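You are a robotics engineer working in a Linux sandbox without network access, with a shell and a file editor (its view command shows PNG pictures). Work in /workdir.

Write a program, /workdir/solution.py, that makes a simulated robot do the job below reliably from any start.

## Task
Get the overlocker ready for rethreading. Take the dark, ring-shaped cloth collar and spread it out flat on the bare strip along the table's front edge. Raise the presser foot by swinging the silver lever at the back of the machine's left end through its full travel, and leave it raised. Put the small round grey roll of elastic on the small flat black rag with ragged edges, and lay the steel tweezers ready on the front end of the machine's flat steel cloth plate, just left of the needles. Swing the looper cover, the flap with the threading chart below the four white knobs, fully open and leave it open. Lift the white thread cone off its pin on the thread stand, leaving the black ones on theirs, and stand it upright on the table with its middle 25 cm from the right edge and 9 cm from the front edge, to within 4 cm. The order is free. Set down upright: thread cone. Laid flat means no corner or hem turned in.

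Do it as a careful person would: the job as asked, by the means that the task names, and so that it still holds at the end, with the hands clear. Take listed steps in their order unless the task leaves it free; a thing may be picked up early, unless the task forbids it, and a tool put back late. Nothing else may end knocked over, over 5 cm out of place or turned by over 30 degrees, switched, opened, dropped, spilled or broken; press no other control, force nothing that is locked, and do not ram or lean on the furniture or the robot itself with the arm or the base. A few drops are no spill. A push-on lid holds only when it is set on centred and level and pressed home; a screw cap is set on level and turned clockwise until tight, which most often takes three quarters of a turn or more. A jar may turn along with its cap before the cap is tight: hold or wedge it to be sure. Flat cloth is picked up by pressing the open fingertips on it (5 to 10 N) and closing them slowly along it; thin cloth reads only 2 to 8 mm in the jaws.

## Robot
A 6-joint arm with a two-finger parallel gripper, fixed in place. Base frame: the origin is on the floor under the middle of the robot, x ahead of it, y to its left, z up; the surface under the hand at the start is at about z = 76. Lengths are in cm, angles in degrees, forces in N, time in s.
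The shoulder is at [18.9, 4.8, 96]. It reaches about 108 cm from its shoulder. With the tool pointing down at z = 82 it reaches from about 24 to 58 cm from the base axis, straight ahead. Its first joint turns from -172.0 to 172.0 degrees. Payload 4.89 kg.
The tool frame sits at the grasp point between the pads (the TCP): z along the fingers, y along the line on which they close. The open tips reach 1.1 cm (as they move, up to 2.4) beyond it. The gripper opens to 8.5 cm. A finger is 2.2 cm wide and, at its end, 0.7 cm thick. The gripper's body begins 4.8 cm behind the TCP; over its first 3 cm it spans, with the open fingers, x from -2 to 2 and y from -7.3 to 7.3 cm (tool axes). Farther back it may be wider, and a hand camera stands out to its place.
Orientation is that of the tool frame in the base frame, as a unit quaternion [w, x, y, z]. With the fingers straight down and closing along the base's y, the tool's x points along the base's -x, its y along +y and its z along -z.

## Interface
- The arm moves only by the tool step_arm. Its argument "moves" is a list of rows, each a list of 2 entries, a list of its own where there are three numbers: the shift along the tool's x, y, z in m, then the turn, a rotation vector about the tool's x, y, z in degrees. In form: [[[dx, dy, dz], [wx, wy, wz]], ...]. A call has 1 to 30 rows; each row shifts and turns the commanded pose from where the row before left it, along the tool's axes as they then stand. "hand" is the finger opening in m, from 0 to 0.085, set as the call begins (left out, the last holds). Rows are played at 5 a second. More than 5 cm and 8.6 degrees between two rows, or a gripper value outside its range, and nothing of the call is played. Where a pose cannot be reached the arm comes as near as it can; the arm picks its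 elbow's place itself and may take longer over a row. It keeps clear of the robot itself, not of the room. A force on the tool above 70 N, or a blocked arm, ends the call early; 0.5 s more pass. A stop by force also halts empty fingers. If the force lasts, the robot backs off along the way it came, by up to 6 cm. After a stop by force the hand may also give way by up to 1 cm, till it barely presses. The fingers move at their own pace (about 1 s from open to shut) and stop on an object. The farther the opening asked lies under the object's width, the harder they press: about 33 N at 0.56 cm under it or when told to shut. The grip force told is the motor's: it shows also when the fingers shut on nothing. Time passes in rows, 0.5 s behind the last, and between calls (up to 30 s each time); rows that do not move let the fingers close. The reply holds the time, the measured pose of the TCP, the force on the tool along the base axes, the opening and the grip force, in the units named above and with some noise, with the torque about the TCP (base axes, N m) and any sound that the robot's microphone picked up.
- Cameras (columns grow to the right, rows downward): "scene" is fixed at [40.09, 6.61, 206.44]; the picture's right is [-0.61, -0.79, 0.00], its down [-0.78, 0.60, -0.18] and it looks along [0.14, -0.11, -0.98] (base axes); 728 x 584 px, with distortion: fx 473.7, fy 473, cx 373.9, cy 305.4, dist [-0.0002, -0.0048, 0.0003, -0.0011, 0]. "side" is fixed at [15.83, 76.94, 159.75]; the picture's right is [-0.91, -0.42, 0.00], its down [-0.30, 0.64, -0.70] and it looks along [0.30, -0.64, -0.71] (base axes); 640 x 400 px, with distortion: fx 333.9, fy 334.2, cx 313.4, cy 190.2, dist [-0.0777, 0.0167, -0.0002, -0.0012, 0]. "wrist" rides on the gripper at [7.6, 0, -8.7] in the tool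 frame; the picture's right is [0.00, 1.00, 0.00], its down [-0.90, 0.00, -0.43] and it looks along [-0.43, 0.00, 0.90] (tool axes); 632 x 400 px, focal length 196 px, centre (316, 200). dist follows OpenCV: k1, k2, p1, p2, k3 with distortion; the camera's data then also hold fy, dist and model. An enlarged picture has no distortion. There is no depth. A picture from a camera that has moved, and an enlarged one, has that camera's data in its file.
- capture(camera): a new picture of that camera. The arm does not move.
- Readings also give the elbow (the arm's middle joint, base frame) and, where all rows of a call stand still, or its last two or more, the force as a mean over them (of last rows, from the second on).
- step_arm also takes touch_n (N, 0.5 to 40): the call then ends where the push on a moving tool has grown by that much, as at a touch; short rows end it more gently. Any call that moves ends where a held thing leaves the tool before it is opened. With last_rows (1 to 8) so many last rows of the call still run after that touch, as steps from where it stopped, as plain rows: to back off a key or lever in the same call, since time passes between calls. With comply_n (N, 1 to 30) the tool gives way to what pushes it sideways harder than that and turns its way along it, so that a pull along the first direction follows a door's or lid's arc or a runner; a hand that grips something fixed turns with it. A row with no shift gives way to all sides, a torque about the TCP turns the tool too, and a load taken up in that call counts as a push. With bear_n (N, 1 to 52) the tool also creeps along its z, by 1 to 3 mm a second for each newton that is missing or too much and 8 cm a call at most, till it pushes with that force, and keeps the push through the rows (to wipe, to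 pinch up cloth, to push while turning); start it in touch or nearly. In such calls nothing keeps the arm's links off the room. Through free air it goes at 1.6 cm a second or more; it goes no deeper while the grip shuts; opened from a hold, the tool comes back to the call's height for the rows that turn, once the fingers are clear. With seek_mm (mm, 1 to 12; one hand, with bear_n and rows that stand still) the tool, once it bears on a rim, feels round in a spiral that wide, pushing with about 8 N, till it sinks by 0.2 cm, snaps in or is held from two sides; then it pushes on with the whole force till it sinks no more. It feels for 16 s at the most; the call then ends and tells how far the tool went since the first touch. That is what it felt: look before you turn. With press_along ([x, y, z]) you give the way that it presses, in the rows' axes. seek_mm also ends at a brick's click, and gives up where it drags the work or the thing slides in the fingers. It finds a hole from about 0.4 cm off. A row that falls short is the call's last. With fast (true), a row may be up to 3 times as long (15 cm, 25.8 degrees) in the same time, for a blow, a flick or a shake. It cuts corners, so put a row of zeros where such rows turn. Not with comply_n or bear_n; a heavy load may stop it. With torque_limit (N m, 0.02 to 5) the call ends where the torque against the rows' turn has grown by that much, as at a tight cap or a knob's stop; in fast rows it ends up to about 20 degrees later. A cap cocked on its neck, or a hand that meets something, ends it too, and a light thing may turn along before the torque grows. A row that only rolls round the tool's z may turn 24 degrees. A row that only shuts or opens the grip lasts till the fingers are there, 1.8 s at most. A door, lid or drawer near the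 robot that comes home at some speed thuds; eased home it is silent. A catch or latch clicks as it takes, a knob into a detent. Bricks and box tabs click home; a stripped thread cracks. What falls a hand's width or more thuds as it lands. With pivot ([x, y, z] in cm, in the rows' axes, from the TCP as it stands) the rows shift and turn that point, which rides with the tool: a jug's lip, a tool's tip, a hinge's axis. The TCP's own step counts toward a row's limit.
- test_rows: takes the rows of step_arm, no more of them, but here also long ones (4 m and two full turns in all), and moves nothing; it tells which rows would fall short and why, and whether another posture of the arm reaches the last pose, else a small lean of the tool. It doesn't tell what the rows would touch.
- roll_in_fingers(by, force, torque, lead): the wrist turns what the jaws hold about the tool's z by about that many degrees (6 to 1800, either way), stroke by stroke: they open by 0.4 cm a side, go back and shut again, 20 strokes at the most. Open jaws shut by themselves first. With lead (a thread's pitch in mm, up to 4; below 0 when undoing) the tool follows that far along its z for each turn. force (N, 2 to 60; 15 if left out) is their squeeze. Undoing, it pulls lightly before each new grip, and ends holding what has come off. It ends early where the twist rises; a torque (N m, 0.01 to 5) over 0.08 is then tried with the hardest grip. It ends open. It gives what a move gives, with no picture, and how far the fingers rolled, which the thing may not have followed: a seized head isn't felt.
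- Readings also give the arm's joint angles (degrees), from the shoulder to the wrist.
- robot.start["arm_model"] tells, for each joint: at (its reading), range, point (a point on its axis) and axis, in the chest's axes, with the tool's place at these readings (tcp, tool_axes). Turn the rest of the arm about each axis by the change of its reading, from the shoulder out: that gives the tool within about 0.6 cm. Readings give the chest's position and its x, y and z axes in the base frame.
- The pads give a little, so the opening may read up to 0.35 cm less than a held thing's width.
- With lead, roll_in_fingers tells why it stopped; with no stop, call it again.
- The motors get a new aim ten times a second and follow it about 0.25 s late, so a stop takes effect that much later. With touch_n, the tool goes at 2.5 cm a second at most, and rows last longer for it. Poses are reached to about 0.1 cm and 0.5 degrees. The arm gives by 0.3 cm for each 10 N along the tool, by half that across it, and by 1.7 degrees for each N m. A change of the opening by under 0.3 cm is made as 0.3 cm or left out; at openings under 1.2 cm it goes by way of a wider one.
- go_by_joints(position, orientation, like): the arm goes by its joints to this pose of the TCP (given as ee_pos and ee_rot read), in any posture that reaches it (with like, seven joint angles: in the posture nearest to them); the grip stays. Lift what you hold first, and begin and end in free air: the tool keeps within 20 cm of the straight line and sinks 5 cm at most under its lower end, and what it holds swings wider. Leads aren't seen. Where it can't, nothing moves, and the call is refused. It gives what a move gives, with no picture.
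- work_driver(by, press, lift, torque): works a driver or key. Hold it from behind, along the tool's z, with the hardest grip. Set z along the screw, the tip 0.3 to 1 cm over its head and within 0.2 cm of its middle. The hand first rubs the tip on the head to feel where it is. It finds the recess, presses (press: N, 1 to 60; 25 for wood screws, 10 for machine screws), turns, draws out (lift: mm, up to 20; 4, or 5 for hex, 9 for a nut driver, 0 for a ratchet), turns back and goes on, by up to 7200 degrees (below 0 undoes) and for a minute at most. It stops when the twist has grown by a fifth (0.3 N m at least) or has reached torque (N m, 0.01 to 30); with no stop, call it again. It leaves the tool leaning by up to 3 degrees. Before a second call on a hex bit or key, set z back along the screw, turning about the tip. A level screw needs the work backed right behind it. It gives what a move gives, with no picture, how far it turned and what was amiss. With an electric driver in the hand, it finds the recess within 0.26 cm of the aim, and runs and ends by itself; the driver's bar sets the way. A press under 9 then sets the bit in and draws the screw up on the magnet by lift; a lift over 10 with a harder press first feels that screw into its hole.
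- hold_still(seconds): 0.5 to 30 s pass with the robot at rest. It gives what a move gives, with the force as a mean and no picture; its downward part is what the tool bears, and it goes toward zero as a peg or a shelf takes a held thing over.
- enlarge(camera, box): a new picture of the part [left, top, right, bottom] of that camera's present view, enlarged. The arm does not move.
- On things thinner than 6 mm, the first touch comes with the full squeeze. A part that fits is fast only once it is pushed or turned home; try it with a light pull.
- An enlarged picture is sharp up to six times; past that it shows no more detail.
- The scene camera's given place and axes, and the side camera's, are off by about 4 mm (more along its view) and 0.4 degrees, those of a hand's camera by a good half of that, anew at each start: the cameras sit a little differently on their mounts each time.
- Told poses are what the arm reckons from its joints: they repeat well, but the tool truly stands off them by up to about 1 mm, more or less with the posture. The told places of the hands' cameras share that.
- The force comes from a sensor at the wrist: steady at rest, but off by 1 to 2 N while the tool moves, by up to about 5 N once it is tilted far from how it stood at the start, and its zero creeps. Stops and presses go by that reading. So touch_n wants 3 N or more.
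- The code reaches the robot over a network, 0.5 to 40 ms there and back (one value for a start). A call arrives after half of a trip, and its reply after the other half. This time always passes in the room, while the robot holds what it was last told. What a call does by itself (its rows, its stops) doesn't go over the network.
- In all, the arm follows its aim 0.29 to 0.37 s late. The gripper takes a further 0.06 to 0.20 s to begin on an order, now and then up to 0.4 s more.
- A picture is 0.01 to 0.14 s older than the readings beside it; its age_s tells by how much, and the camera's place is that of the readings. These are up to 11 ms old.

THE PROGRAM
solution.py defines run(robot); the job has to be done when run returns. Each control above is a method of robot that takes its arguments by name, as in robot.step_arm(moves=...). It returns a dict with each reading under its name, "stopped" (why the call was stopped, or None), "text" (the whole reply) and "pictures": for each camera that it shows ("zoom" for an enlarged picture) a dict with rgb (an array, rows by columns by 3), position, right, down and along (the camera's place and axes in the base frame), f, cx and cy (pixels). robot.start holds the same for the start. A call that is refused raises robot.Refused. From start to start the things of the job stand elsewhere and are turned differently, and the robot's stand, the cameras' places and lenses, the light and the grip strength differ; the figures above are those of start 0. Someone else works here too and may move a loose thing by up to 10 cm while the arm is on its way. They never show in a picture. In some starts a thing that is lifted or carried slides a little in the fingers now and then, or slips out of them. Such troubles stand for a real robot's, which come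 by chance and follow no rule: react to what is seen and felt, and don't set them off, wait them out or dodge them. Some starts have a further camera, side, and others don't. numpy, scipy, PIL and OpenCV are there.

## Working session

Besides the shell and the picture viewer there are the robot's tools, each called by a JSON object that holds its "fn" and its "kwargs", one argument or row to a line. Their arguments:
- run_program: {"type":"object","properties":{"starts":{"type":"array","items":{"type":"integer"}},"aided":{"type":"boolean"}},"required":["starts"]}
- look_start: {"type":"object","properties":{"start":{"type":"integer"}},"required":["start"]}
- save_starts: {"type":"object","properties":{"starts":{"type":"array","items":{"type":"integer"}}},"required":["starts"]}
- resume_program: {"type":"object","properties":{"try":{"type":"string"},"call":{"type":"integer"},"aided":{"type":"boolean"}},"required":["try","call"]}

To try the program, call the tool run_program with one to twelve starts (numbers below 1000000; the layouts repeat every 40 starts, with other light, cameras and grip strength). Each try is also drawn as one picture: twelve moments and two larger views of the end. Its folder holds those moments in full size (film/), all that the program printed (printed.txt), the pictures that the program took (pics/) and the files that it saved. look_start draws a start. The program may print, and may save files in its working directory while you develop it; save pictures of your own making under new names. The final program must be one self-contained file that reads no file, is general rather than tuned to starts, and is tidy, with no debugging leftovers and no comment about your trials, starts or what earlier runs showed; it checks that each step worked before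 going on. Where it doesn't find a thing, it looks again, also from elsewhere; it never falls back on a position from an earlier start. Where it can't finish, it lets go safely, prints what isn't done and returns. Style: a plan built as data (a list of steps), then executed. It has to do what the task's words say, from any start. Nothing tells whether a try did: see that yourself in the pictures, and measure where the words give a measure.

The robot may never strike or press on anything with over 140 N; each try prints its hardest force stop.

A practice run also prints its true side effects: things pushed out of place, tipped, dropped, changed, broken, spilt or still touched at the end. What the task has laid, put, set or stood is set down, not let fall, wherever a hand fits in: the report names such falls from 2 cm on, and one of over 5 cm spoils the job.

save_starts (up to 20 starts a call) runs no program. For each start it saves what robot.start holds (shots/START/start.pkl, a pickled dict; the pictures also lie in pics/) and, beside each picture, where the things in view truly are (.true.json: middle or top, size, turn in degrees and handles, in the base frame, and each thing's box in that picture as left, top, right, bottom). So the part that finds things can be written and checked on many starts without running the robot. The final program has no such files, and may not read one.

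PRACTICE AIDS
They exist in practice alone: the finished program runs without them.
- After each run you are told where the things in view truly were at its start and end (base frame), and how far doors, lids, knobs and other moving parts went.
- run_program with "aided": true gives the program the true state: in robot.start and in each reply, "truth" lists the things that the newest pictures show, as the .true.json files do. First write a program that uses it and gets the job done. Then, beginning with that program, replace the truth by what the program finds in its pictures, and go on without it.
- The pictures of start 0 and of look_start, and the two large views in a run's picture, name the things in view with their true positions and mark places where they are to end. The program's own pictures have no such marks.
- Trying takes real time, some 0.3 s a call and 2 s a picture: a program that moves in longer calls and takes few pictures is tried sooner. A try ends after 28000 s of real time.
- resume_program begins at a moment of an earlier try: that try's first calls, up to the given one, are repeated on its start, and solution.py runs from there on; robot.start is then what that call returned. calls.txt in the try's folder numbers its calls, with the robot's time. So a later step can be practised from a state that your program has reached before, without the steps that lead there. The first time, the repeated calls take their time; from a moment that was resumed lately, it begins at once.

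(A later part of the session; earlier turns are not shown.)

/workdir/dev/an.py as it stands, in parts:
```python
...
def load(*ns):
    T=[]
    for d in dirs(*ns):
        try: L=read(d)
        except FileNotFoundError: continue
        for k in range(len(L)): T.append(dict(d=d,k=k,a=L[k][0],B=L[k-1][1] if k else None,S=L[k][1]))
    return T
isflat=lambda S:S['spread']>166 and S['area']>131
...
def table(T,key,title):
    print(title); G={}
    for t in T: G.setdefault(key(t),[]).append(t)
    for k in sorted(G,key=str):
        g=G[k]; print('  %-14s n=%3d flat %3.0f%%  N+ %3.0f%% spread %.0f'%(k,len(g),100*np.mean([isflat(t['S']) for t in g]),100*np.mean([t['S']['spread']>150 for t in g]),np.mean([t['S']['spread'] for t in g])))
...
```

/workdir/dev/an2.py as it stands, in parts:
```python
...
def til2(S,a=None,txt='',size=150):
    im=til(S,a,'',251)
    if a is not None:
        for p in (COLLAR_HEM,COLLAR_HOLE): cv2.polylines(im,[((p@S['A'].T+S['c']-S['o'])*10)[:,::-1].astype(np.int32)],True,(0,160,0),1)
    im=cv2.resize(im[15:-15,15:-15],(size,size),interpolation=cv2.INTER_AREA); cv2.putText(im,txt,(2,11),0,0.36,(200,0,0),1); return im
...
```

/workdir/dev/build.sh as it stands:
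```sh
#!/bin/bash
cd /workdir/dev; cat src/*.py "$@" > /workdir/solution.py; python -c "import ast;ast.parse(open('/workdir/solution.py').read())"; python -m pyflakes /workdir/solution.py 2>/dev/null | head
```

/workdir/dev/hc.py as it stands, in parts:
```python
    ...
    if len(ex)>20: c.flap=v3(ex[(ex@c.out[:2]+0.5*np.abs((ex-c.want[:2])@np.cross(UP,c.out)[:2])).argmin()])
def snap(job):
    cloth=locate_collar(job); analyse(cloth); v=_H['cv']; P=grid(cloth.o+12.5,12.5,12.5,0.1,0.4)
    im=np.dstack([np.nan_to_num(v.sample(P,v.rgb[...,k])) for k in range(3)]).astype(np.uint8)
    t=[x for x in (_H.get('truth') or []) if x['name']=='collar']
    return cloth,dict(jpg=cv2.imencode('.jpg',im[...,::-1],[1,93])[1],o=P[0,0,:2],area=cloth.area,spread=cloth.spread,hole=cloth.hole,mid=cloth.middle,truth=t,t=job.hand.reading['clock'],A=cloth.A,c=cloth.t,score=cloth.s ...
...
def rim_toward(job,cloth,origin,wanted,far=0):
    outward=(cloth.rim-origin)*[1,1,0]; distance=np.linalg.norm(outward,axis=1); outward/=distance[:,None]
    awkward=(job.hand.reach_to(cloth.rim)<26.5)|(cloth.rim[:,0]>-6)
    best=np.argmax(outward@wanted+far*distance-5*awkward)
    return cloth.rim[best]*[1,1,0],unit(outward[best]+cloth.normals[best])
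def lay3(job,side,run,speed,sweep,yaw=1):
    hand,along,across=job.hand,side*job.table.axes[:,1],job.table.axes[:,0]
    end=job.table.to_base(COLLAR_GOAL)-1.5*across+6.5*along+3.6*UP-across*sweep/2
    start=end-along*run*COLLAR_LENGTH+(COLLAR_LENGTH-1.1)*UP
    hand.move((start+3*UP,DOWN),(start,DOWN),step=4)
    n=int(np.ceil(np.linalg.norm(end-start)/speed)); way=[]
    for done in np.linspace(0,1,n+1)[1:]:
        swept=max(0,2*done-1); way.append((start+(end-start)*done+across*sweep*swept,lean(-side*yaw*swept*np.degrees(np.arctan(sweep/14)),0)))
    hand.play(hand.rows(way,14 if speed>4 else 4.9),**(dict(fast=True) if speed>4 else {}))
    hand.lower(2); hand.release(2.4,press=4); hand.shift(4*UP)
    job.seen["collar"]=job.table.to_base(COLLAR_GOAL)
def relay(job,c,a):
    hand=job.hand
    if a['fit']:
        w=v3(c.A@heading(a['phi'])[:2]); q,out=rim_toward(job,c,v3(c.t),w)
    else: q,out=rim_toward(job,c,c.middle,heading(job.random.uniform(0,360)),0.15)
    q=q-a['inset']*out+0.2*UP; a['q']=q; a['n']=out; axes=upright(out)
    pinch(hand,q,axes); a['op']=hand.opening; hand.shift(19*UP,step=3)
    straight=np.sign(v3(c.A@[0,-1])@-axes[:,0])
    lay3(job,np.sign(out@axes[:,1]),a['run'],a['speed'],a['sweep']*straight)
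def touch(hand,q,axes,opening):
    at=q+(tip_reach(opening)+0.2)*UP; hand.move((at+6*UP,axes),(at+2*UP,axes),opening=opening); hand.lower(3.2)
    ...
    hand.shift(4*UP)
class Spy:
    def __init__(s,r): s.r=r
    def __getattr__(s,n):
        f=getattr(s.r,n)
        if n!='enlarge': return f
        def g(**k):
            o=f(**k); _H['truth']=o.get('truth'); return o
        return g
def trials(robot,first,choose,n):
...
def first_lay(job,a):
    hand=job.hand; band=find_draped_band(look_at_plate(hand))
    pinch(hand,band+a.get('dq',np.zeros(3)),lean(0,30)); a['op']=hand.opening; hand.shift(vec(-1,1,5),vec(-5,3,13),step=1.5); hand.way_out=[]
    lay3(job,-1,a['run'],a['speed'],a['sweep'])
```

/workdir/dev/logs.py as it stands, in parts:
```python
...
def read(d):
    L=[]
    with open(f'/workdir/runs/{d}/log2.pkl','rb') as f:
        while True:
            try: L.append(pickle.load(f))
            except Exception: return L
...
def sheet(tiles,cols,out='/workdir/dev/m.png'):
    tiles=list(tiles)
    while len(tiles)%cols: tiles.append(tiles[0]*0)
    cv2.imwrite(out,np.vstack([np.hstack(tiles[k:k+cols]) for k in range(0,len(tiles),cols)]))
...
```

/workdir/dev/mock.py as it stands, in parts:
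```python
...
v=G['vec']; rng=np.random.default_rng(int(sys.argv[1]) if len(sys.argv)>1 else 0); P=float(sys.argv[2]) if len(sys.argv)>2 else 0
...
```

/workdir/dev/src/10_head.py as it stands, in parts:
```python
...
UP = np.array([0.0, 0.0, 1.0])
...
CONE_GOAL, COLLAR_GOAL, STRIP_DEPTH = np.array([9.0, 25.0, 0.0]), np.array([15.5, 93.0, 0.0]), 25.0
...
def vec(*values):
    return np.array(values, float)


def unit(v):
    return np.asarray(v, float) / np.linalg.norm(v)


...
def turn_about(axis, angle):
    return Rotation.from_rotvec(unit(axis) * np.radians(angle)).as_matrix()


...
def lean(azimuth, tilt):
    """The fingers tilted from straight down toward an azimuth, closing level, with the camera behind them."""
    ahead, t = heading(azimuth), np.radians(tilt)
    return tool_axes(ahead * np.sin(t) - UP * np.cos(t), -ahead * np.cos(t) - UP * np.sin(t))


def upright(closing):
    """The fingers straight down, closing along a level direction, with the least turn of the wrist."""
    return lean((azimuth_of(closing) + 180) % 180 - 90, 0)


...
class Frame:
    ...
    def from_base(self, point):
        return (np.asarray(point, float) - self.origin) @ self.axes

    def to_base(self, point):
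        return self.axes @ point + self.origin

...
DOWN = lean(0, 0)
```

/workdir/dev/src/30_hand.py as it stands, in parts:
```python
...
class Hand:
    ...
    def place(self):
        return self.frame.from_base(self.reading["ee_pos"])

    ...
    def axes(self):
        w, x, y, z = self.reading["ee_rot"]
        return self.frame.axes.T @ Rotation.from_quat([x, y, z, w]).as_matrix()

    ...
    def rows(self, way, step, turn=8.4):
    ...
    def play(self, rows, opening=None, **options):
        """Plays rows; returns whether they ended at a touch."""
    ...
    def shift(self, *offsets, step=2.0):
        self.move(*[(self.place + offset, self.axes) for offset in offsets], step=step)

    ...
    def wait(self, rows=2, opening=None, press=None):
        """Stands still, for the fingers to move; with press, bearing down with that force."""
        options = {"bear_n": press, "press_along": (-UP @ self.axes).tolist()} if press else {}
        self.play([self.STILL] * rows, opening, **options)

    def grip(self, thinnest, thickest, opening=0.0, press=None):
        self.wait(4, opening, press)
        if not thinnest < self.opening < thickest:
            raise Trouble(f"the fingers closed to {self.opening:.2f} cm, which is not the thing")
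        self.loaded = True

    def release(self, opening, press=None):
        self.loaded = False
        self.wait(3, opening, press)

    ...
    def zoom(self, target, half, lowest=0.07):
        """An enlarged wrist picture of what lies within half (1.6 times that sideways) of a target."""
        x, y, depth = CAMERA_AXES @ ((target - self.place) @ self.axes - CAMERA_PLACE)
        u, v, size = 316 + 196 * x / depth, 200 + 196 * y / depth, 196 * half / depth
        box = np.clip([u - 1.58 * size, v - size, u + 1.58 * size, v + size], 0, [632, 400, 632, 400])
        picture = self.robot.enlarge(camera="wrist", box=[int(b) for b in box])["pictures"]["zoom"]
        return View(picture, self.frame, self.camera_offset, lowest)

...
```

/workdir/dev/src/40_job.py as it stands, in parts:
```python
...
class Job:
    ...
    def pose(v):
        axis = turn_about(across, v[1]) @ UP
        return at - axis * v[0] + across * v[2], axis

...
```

View /workdir/dev/m.png

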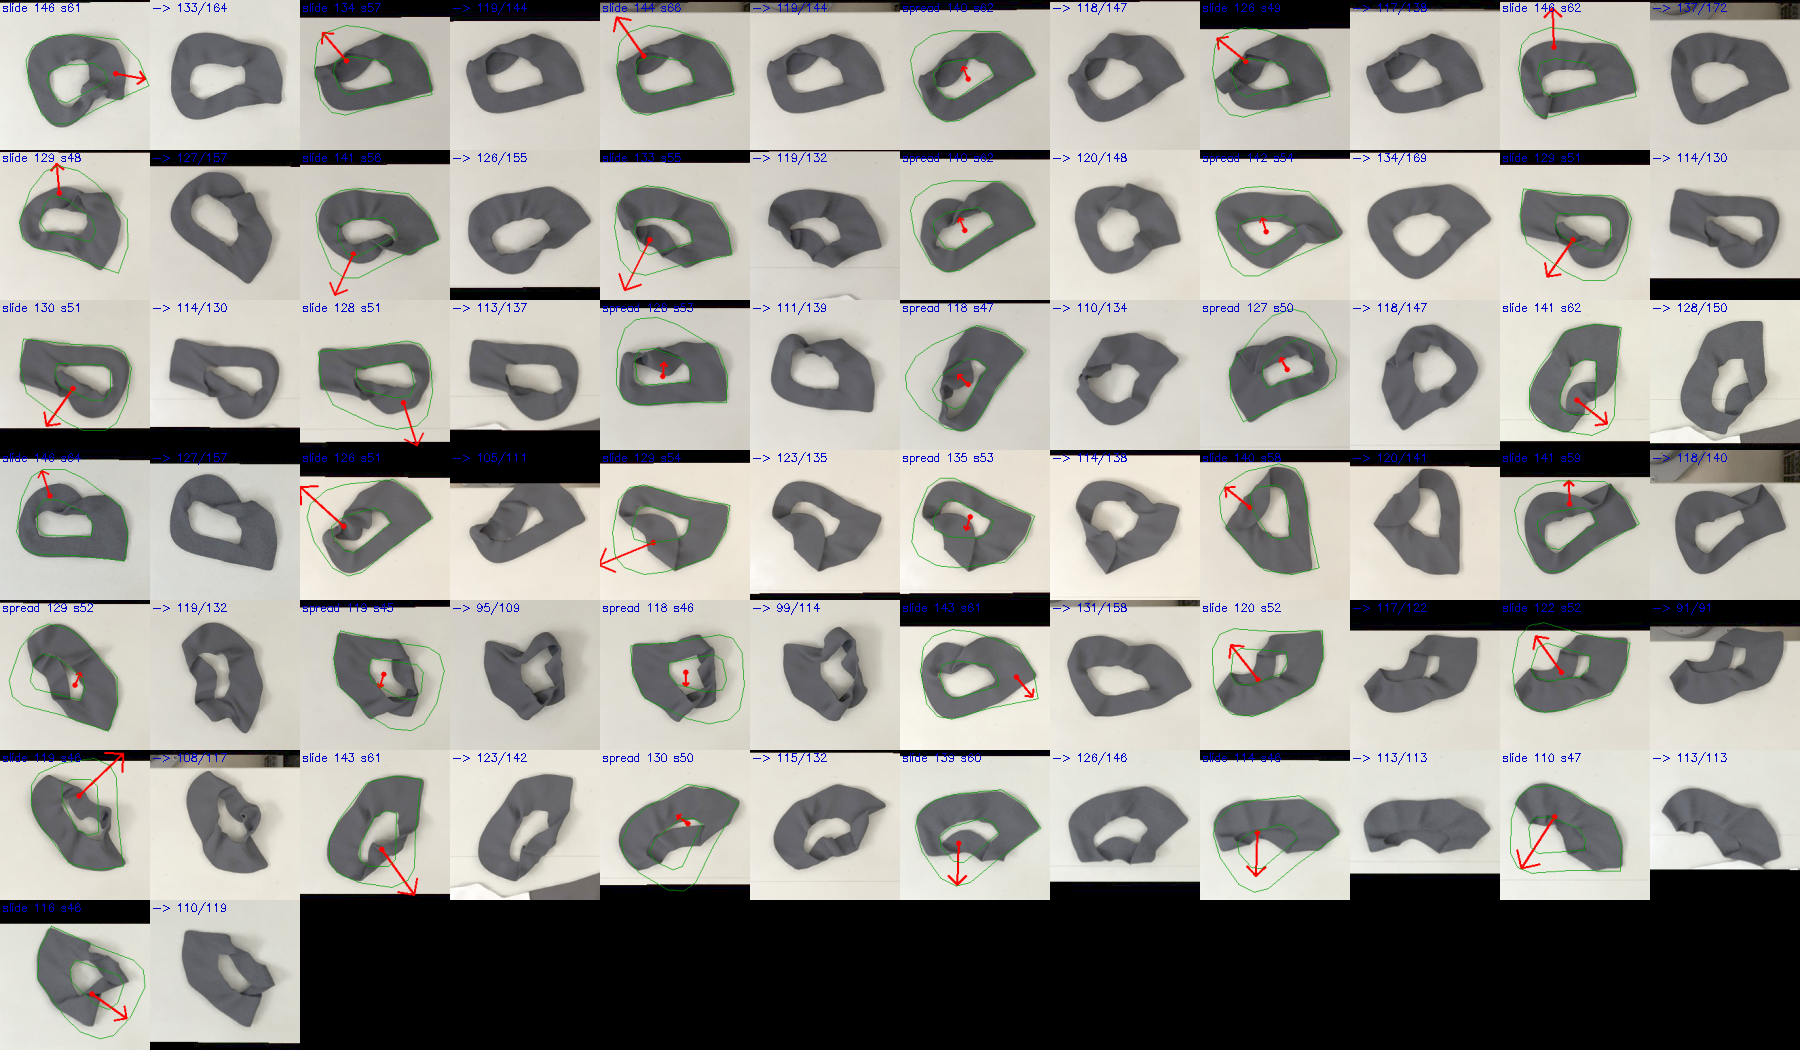

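```bash
cd /workdir/dev; python - <<'E'
from an2 import *
A=load('026')
T=[t for t in A if t['B'] is not None and 'err' not in t['a'] and t['a']['kind'] in ('flap',) and 50<t['B']['score']]
tl=[x for t in T[:30] for x in (til2(t['B'],t['a'],'L%d e%.1f op%.2f %.0f'%(t['a']['lift'],t['a']['extra'],t['a']['op'],t['B']['spread'])),til2(t['S'],None,'-> %.0f/%.0f'%(t['S']['area'],t['S']['spread'])))]
while len(tl)%12: tl.append(tl[0]*0)
tl+=[til2(t['S'],None,'first op%.2f %.0f'%(t['a']['op'],t['S']['spread'])) for t in A if t['B'] is None]
sheet(tl,12)
T=[t for t in A if t['B'] is not None and 'err' not in t['a'] and t['a']['kind']=='relay' and isflat(t['B'])]
def tb(key):
    G={}
    for t in T: G.setdefault(t['a'][key],[]).append(t['S']['spread'])
    print(key,{k:'n%d F%.0f%% >150 %.0f%%'%(len(v),100*np.mean(np.array(v)>166),100*np.mean(np.array(v)>150)) for k,v in sorted(G.items())})
for k in ('phi','inset','run','speed','sweep'): tb(k)
E
```

```text
phi {-15: 'n20 F40% >150 65%', 0: 'n8 F62% >150 100%', 15: 'n21 F67% >150 95%', 30: 'n26 F46% >150 65%'}
inset {1.2: 'n44 F55% >150 80%', 1.5: 'n31 F48% >150 74%'}
run {1.6: 'n29 F48% >150 76%', 2.0: 'n46 F54% >150 78%'}
speed {2: 'n25 F60% >150 84%', 4: 'n24 F54% >150 75%', 7: 'n26 F42% >150 73%'}
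sweep {0: 'n32 F47% >150 78%', 5: 'n24 F54% >150 75%', 9: 'n19 F58% >150 79%'}
```

View /workdir/dev/m.png

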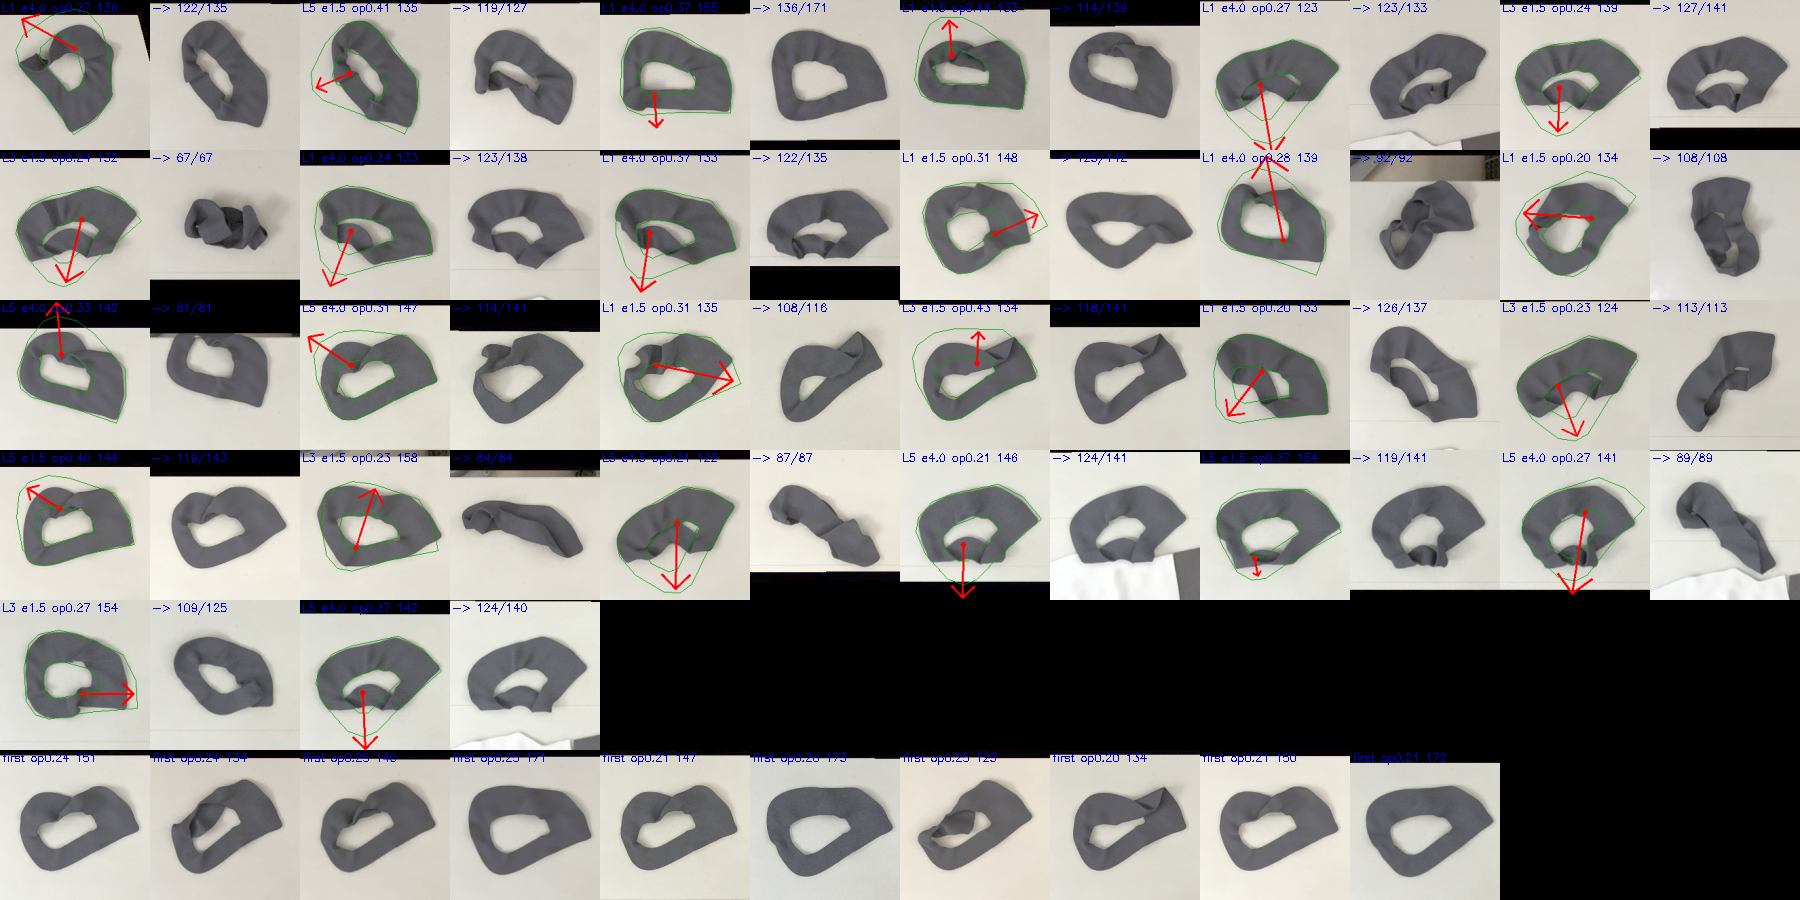

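```bash
cd /workdir/dev; python - <<'E'
s=open('hc.py').read()
s=s.replace('''def lay3(job,side,run,speed,sweep,yaw=1):''','''def lay3(job,side,run,speed,sweep,tilt=0,depth=0,yaw=1):''')
s=s.replace('''COLLAR_GOAL)-1.5*across+6.5''','''COLLAR_GOAL)+depth*across+6.5''')
s=s.replace('''    hand.move((start+3*UP,DOWN),(start,DOWN),step=4)
    n=int''','''    def pose(p,az,t): R=lean(az,t); return p-2.4*(UP+R[:,2]),R
    hand.move(pose(start+3*UP,0,tilt),pose(start,0,tilt),step=4)
    n=int''')
s=s.replace('''way.append((start+(end-start)*done+across*sweep*swept,lean(-side*yaw*swept*np.degrees(np.arctan(sweep/14)),0)))''','''way.append(pose(start+(end-start)*done+across*sweep*swept,-side*yaw*swept*np.degrees(np.arctan(sweep/14)),tilt*min(1,4*(1-done))))''')
s=s.replace('''a['sweep']*straight)''','''a['sweep']*straight,a.get('tilt',0)*straight,-2+2*straight*a['fit'])''')
s=s.replace('''    lay3(job,-1,a['run'],a['speed'],a['sweep'])''','''    lay3(job,-1,a['run'],a['speed'],a['sweep'],a.get('tilt',0))''')
s=s.replace('''hand.shift(vec(-1,1,5),vec(-5,3,13),step=1.5); hand.way_out=[]''','''hand.shift(vec(-1,1,5),vec(-5,3,13),step=1.5); hand.way_out=[]''')
s=s.replace('''def snap(job):''','''    line=c.have-np.arange(0.5,7,0.1)[:,None]*c.out; ij=np.clip(np.round((line[:,:2]-c.o)*10).astype(int),0,250); on=c.m[ij[:,0],ij[:,1]]>0; on[:12]=True
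    c.inner=line[on.argmin()] if not on.all() else c.have-4*c.out
def snap(job):''')
s=s.replace('''class Spy:''','''def sweep(job,c,a):
    hand=job.hand; q=c.inner-1.0*c.out; d=min((c.want-q)@c.out,8); a['q']=q; a['n']=c.out*d/2; axes=upright(c.out)
    touch(hand,q,axes,0); p=hand.place*[1,1,0]+(2.4+a['h'])*UP; a['z']=hand.place[2]
    hand.move((p,axes),(p+1.2*c.out,axes),(p+4*c.out+a['rise']*UP,axes),(p+max(d,4.5)*c.out+min(a['rise'],0.5)*UP,axes),step=a['v']); hand.shift(4*UP)
def turn(job,c,a):
    hand=job.hand; q=c.inner+a['hem']*c.out+0.2*UP; d=min((c.want-q)@c.out,8)*c.out; a['q']=q; a['n']=d/2; axes=upright(c.out)
    touch(hand,q*[1,1,0],axes,a['open']); hand.wait(3,press=6); hand.grip(0.05,1.6,press=6); a['op']=hand.opening
    R=turn_about(np.cross(UP,c.out),a['lean'])@axes; tip=hand.place+2.4*axes[:,2]
    def at(p,R): return p-2.4*R[:,2],R
    hand.move(at(tip+0.1*d+a['up']*0.7*UP,axes),at(tip+0.5*d+a['up']*UP,axes),at(tip+d+1.6*UP,R),step=1.5)
    hand.release(1.6); hand.shift(2*c.out+1*UP,2*c.out+5*UP)
def centre(job,c,a):
    hand=job.hand; d=(job.table.to_base(COLLAR_GOAL)-2*job.table.axes[:,0]-c.middle); d=d-0.7*job.table.axes[:,1]*(d@job.table.axes[:,1]); u=unit(d)
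    q,out=rim_toward(job,c,c.middle,u); q=q-1.3*out; a['q']=q; a['n']=d/2; axes=upright(u)
    touch(hand,q,axes,0); hand.play(hand.rows([(hand.place+d,axes)],1.2),bear_n=3); hand.shift(4*UP)
class Spy:''')
open('hc.py','w').write(s)
E
cat > h3.py <<'E'

def first(job,a,g):
    a.update(run=1.6,speed=2.0,sweep=6.5,tilt=[30,50][g.integers(2)]); first_lay(job,a)
def choose(job,c,g,hist):
    ch=lambda *v:v[g.integers(len(v))]
    local=0
    for a,S in hist[::-1]:
        if a['kind'] in ('relay','first'): break
        local+=a['kind']!='centre'
    depth=job.table.from_base(c.rim)[:,0]; off=job.table.from_base(c.middle)-COLLAR_GOAL+[2,0,0]
    isflat=c.spread>166 and c.area>131
    if isflat or local>=6 or abs(off[1])>12 or (c.score<45 and g.random()<0.6):
        return dict(kind='relay',fit=int(c.score>45),phi=ch(0,8,15,-15,30) if isflat else ch(0,8,15),inset=1.2,run=1.8,speed=2,sweep=ch(0,6),tilt=ch(-30,0,30))
    a=dict(kind=ch('slide','slide','slide','sweep','sweep','turn','turn','turn','spread') if c.lack>2.2 and c.score>45 else 'slide',inset=ch(1.0,1.5),extra=ch(1.5,3),press=ch(2,4),steps=4,
        h=ch(0.05,0.3,0.6),rise=ch(0,1.5,3),v=ch(1.2,3.5),hem=ch(0.1,0.5),open=ch(1.4,2.4),lean=ch(0,40),up=ch(3,5))
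    if a['kind']=='spread' and c.hole is None: a['kind']='slide'
    move=(c.out@job.table.axes[:,0])*(min(c.lack,5)+a['extra'])
    if (move<0 and depth.min()+move<1.5 and off[0]<-1) or (move>0 and depth.max()+move>26 and off[0]>1): return dict(kind='centre')
    return a
NT=70
def run(robot): trials(robot,first,choose,NT)
E
sed -i 's/^NT=70/NT=40/' h3.py; rm -f /tmp/log.txt /tmp/log2.pkl; python mock.py 0 0 devlog.py fit.py hc.py h3.py | tail -5; grep -A12 -m2 "^trial" /tmp/log.txt;  sed -i 's/^NT=40/NT=80/' h3.py; ./build.sh devlog.py fit.py hc.py h3.py
python - <<'E'
import cv2,glob
from logs import sheet
T=[]
for s in (0,8,16,18):
    f=sorted(glob.glob(f'/workdir/runs/026_start{s}/pics/*zoom.png')); 
    print(s,len(f))
    n={0:13,8:31,16:49,18:63}[s]
    T.append(cv2.resize(cv2.imread(f[min(n,len(f)-1)]),(400,253)))
sheet(T,4)
E
```

```text
calls 385
0 563
8 383
16 297
18 158
```

View /workdir/dev/m.png

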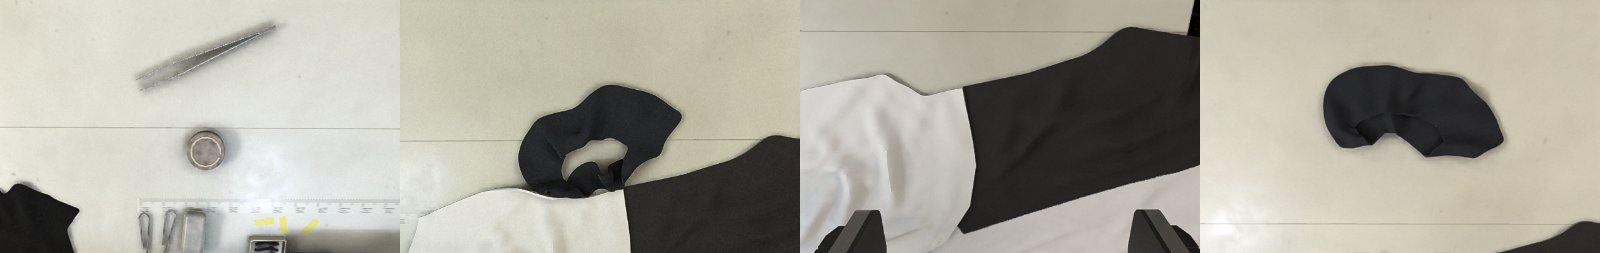

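```bash
cd /workdir; ls; ls dev dev/src; wc -l dev/src/* dev/hc.py dev/h3.py dev/fit.py; cat dev/build.sh; cat dev/hc.py dev/h3.py dev/fit.py
```

```text
dev
pics
runs
shots
solution.py
start0
dev:
an.py
an2.py
build.sh
cl.py
cl2.py
cl3.py
common.py
devlog.py
e1.py
e10.py
e11.py
e12.py
e13.py
e14.py
e15.py
e16.py
e2.py
e3.py
e4.py
e5.py
e6.py
e7.py
e8.py
e9.py
fit.py
h1.py
h2.py
h3.py
hc.py
k1.py
k2.py
k3.py
k4.py
kin.py
lib0.py
lib1.py
logs.py
m.png
m2.png
mk.sh
mock.py
mont.py
showfirst.py
showlog.py
src
starts_tab.py
t_cone0.py
t_fing.py
t_fing2.py
t_flat.py
t_grip.py
t_table.py
t_vis.py
t_vis2.py
tags.py
tpl.py
tri1.py
vis.py
vw.py

dev/src:
10_head.py
20_view.py
30_hand.py
40_job.py
  131 dev/src/10_head.py
  304 dev/src/20_view.py
  152 dev/src/30_hand.py
  519 dev/src/40_job.py
  116 dev/hc.py
   21 dev/h3.py
   17 dev/fit.py
 1260 total
#!/bin/bash
cd /workdir/dev; cat src/*.py "$@" > /workdir/solution.py; python -c "import ast;ast.parse(open('/workdir/solution.py').read())"; python -m pyflakes /workdir/solution.py 2>/dev/null | head

# harness core for collar trials
_fc=find_collar
def find_collar(view,centre,half,table):
    r=_fc(view,centre,half,table); _H['cv']=view; return r
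_ci=Cloth.__init__
def _ci2(self,mask,points):
    _ci(self,mask,points); i,j=np.round(np.argwhere(mask).mean(0)).astype(int); big=np.pad(mask,125); self.m=big[i:i+251,j:j+251].astype(np.uint8); self.o=points[i,j,:2]-12.5
Cloth.__init__=_ci2
def v3(p): return vec(p[0],p[1],0)
def dense(p,n=8): return np.concatenate([np.linspace(a,b,n,endpoint=False) for a,b in zip(p,np.roll(p,-1,0))])
def analyse(c):
    A,t,s=fit_shape(c.m); t=t+c.o; c.A,c.t,c.score=A,t,s
    hem=ndimage.gaussian_filter1d(dense(COLLAR_HEM),2,axis=0,mode='wrap')@A.T+t; D=np.linalg.norm(hem[:,None]-c.rim[None,:,:2],axis=2)
    whole=ndimage.binary_fill_holes(c.m); ij=np.clip(np.round((hem-c.o)*10).astype(int),0,250); lack=D.min(1)*~whole[ij[:,0],ij[:,1]]
    k=ndimage.gaussian_filter1d(lack,2,mode='wrap').argmax(); c.lack=lack[k]; c.want=v3(hem[k]); c.k=k
    tang=hem[(k+4)%len(hem)]-hem[k-4]; n=unit(v3([tang[1],-tang[0]])); c.out=n*np.sign(n@(c.want-v3(t)))
    rel=(c.rim-c.want)*[1,1,0]; c.have=c.rim[(np.linalg.norm(rel,axis=1)+1.0*np.linalg.norm(np.cross(rel,c.out),axis=1)).argmin()]*[1,1,0]
    H=np.zeros((251,251),np.uint8); cv2.fillPoly(H,[np.round((COLLAR_HOLE@A.T+t-c.o)*10)[:,::-1].astype(np.int32)],1)
    ex=np.argwhere(H&cv2.erode(c.m,disc(17)))/10+c.o; c.flap=None
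    if len(ex)>20: c.flap=v3(ex[(ex@c.out[:2]+0.5*np.abs((ex-c.want[:2])@np.cross(UP,c.out)[:2])).argmin()])
    line=c.have-np.arange(0.5,7,0.1)[:,None]*c.out; ij=np.clip(np.round((line[:,:2]-c.o)*10).astype(int),0,250); on=c.m[ij[:,0],ij[:,1]]>0; on[:12]=True
    c.inner=line[on.argmin()] if not on.all() else c.have-4*c.out
def snap(job):
    cloth=locate_collar(job); analyse(cloth); v=_H['cv']; P=grid(cloth.o+12.5,12.5,12.5,0.1,0.4)
    im=np.dstack([np.nan_to_num(v.sample(P,v.rgb[...,k])) for k in range(3)]).astype(np.uint8)
    t=[x for x in (_H.get('truth') or []) if x['name']=='collar']
    return cloth,dict(jpg=cv2.imencode('.jpg',im[...,::-1],[1,93])[1],o=P[0,0,:2],area=cloth.area,spread=cloth.spread,hole=cloth.hole,mid=cloth.middle,truth=t,t=job.hand.reading['clock'],A=cloth.A,c=cloth.t,score=cloth.score,lack=cloth.lack,k=cloth.k)
def rec(act,S):
    with open('log2.pkl','ab') as f: _pk.dump((act,S),f)
def rim_toward(job,cloth,origin,wanted,far=0):
    outward=(cloth.rim-origin)*[1,1,0]; distance=np.linalg.norm(outward,axis=1); outward/=distance[:,None]
    awkward=(job.hand.reach_to(cloth.rim)<26.5)|(cloth.rim[:,0]>-6)
    best=np.argmax(outward@wanted+far*distance-5*awkward)
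    return cloth.rim[best]*[1,1,0],unit(outward[best]+cloth.normals[best])
def lay3(job,side,run,speed,sweep,tilt=0,depth=0,yaw=1):
    hand,along,across=job.hand,side*job.table.axes[:,1],job.table.axes[:,0]
    end=job.table.to_base(COLLAR_GOAL)+depth*across+6.5*along+3.6*UP-across*sweep/2
    start=end-along*run*COLLAR_LENGTH+(COLLAR_LENGTH-1.1)*UP
    def pose(p,az,t): R=lean(az,t); return p-2.4*(UP+R[:,2]),R
    hand.move(pose(start+3*UP,0,tilt),pose(start,0,tilt),step=4)
    n=int(np.ceil(np.linalg.norm(end-start)/speed)); way=[]
    for done in np.linspace(0,1,n+1)[1:]:
        swept=max(0,2*done-1); way.append(pose(start+(end-start)*done+across*sweep*swept,-side*yaw*swept*np.degrees(np.arctan(sweep/14)),tilt*min(1,4*(1-done))))
    hand.play(hand.rows(way,14 if speed>4 else 4.9),**(dict(fast=True) if speed>4 else {}))
    hand.lower(2); hand.release(2.4,press=4); hand.shift(4*UP)
    job.seen["collar"]=job.table.to_base(COLLAR_GOAL)
def relay(job,c,a):
    hand=job.hand
    if a['fit']:
        w=v3(c.A@heading(a['phi'])[:2]); q,out=rim_toward(job,c,v3(c.t),w)
    else: q,out=rim_toward(job,c,c.middle,heading(job.random.uniform(0,360)),0.15)
    q=q-a['inset']*out+0.2*UP; a['q']=q; a['n']=out; axes=upright(out)
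    pinch(hand,q,axes); a['op']=hand.opening; hand.shift(19*UP,step=3)
    straight=np.sign(v3(c.A@[0,-1])@-axes[:,0])
    lay3(job,np.sign(out@axes[:,1]),a['run'],a['speed'],a['sweep']*straight,a.get('tilt',0)*straight,-2+2*straight*a['fit'])
def touch(hand,q,axes,opening):
    at=q+(tip_reach(opening)+0.2)*UP; hand.move((at+6*UP,axes),(at+2*UP,axes),opening=opening); hand.lower(3.2)
def slide(job,c,a):
    hand=job.hand; q=c.have-a['inset']*c.out; d=min(c.lack,5)+a['extra']; a['q']=q; a['n']=c.out*d/2; axes=upright(c.out)
    touch(hand,q,axes,0); hand.play(hand.rows([(hand.place+d*c.out,axes)],1.2),bear_n=a['press']); hand.shift(4*UP)
def carry(hand,d,lift):
    p,axes=hand.place,hand.axes
    hand.move((p+d*0.15+lift*0.7*UP,axes),(p+d*0.5+lift*UP,axes),(p+d+min(lift,1.0)*UP,axes),step=1.5); hand.lower(2.2); hand.release(2.4,press=4); hand.shift(4*UP)
def pull(job,c,a):
    hand=job.hand; q=c.have-a['inset']*c.out+0.2*UP; d=min(c.lack,5)+a['extra']; a['q']=q; a['n']=c.out*d/2
    pinch(hand,q,upright(c.out)); a['op']=hand.opening; carry(hand,d*c.out,a['lift'])
def flap(job,c,a):
    hand=job.hand; q=c.flap+0.4*c.out+0.2*UP; d=(c.want-q)*[1,1,0]+(a['extra']-2)*c.out; a['q']=q; a['n']=d/2
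    pinch(hand,q,upright(c.out)); a['op']=hand.opening; carry(hand,d,a['lift']+1)
def spread(job,c,a):
    hand=job.hand; q=(c.hole if c.hole is not None else c.middle)*[1,1,0]; d=v3(c.A@[0,1]); a['q']=q; a['n']=d; axes=upright(d)
    touch(hand,q,axes,0); z=hand.place
    for w in (2,3.5,4.7,5.7)[:a['steps']]: hand.move((z+(tip_reach(w)-2.4)*UP,axes),opening=w); hand.wait(1)
    hand.shift(4*UP)
def sweep(job,c,a):
    hand=job.hand; q=c.inner-1.0*c.out; d=min((c.want-q)@c.out,8); a['q']=q; a['n']=c.out*d/2; axes=upright(c.out)
    touch(hand,q,axes,0); p=hand.place*[1,1,0]+(2.4+a['h'])*UP; a['z']=hand.place[2]
    hand.move((p,axes),(p+1.2*c.out,axes),(p+4*c.out+a['rise']*UP,axes),(p+max(d,4.5)*c.out+min(a['rise'],0.5)*UP,axes),step=a['v']); hand.shift(4*UP)
def turn(job,c,a):
    hand=job.hand; q=c.inner+a['hem']*c.out+0.2*UP; d=min((c.want-q)@c.out,8)*c.out; a['q']=q; a['n']=d/2; axes=upright(c.out)
    touch(hand,q*[1,1,0],axes,a['open']); hand.wait(3,press=6); hand.grip(0.05,1.6,press=6); a['op']=hand.opening
    R=turn_about(np.cross(UP,c.out),a['lean'])@axes; tip=hand.place+2.4*axes[:,2]
    def at(p,R): return p-2.4*R[:,2],R
    hand.move(at(tip+0.1*d+a['up']*0.7*UP,axes),at(tip+0.5*d+a['up']*UP,axes),at(tip+d+1.6*UP,R),step=1.5)
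    hand.release(1.6); hand.shift(2*c.out+1*UP,2*c.out+5*UP)
def centre(job,c,a):
    hand=job.hand; d=(job.table.to_base(COLLAR_GOAL)-2*job.table.axes[:,0]-c.middle); d=d-0.7*job.table.axes[:,1]*(d@job.table.axes[:,1]); u=unit(d)
    q,out=rim_toward(job,c,c.middle,u); q=q-1.3*out; a['q']=q; a['n']=d/2; axes=upright(u)
    touch(hand,q,axes,0); hand.play(hand.rows([(hand.place+d,axes)],1.2),bear_n=3); hand.shift(4*UP)
class Spy:
    def __init__(s,r): s.r=r
    def __getattr__(s,n):
        f=getattr(s.r,n)
        if n!='enlarge': return f
        def g(**k):
            o=f(**k); _H['truth']=o.get('truth'); return o
        return g
def trials(robot,first,choose,n):
    job=Job(Spy(robot)); carry_out(job,SURVEY)
    seed=int(np.asarray(robot.start['pictures']['wrist']['rgb']).sum())%100000; g=np.random.default_rng(seed); job.random=g
    globals()['note']=lambda *a:None; Hand.zoom=_zoom; a=dict(kind='first'); hist=[]
    attempt(job,'first',lambda job:first(job,a,g))
    for k in range(n):
        try:
            cloth,S=snap(job); rec(a,S); hist.append((a,S)); a=choose(job,cloth,g,hist); job.seen['collar']=cloth.middle; globals()[a['kind']](job,cloth,a)
        except Exception as e:
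            a['err']=repr(e); open('log.txt','a').write('trial %d %s\n'%(k,_tb.format_exc()))
            try:
                if 'closed' in repr(e): job.hand.release(2.4); job.hand.shift(5*UP)
                else: job.hand.let_go()
            except Exception: pass
def first_lay(job,a):
    hand=job.hand; band=find_draped_band(look_at_plate(hand))
    pinch(hand,band+a.get('dq',np.zeros(3)),lean(0,30)); a['op']=hand.opening; hand.shift(vec(-1,1,5),vec(-5,3,13),step=1.5); hand.way_out=[]
    lay3(job,-1,a['run'],a['speed'],a['sweep'],a.get('tilt',0))

def first(job,a,g):
    a.update(run=1.6,speed=2.0,sweep=6.5,tilt=[30,50][g.integers(2)]); first_lay(job,a)
def choose(job,c,g,hist):
    ch=lambda *v:v[g.integers(len(v))]
    local=0
    for a,S in hist[::-1]:
        if a['kind'] in ('relay','first'): break
        local+=a['kind']!='centre'
    depth=job.table.from_base(c.rim)[:,0]; off=job.table.from_base(c.middle)-COLLAR_GOAL+[2,0,0]
    isflat=c.spread>166 and c.area>131
    if isflat or local>=6 or abs(off[1])>12 or (c.score<45 and g.random()<0.6):
        return dict(kind='relay',fit=int(c.score>45),phi=ch(0,8,15,-15,30) if isflat else ch(0,8,15),inset=1.2,run=1.8,speed=2,sweep=ch(0,6),tilt=ch(-30,0,30))
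    a=dict(kind=ch('slide','slide','slide','sweep','sweep','turn','turn','turn','spread') if c.lack>2.2 and c.score>45 else 'slide',inset=ch(1.0,1.5),extra=ch(1.5,3),press=ch(2,4),steps=4,
        h=ch(0.05,0.3,0.6),rise=ch(0,1.5,3),v=ch(1.2,3.5),hem=ch(0.1,0.5),open=ch(1.4,2.4),lean=ch(0,40),up=ch(3,5))
    if a['kind']=='spread' and c.hole is None: a['kind']='slide'
    move=(c.out@job.table.axes[:,0])*(min(c.lack,5)+a['extra'])
    if (move<0 and depth.min()+move<1.5 and off[0]<-1) or (move>0 and depth.max()+move>26 and off[0]>1): return dict(kind='centre')
    return a
NT=80
def run(robot): trials(robot,first,choose,NT)
COLLAR_HEM = np.array([[-10.0, -4.1], [-2.7, -4.8], [3.0, -5.8], [5.0, -5.2], [6.4, -3.2], [6.8, 1.7], [6.0, 5.2], [4.5, 6.7], [1.5, 7.3],
                       [-1.5, 6.6], [-7.9, 3.7], [-9.7, 0.0]])
COLLAR_HOLE = np.array([[-4.4, -1.6], [2.3, -2.8], [3.5, -2.0], [4.1, 0.8], [3.5, 2.3], [1.3, 2.7], [-3.3, 1.5], [-4.4, 0.0]])
def fit_shape(mask):
    """mask: 0.1 cm grid. returns function mapping shape coords to grid cm, score"""
    step=0.3
    m=cv2.resize(np.pad(mask.astype(np.float32),60),None,fx=1/3,fy=1/3,interpolation=cv2.INTER_AREA)
    def feat(im):
        b=cv2.GaussianBlur(im,(0,0),1.2); gx,gy=np.gradient(b); return np.dstack([0.16*im,gx,gy]).astype(np.float32)
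    M=feat(m); best=[]
    for mirror in (1,-1):
        for az in range(0,360,6):
            A=turn_about(UP,az)[:2,:2]*[1,mirror]; im=np.zeros((81,81),np.uint8)
            cv2.fillPoly(im,[np.round((p@A.T/step+40)[:,::-1]*16).astype(np.int32) for p in (COLLAR_HEM,COLLAR_HOLE)],1,shift=4)
            sc=cv2.matchTemplate(M,feat(im.astype(np.float32)),cv2.TM_CCORR); i,j=peak(sc); best.append((sc[i,j],az,mirror,i,j))
    s,az,mirror,i,j=max(best)
    return turn_about(UP,az)[:2,:2]*[1,mirror],(vec(i,j)+40+1/3)*step-6,s
```

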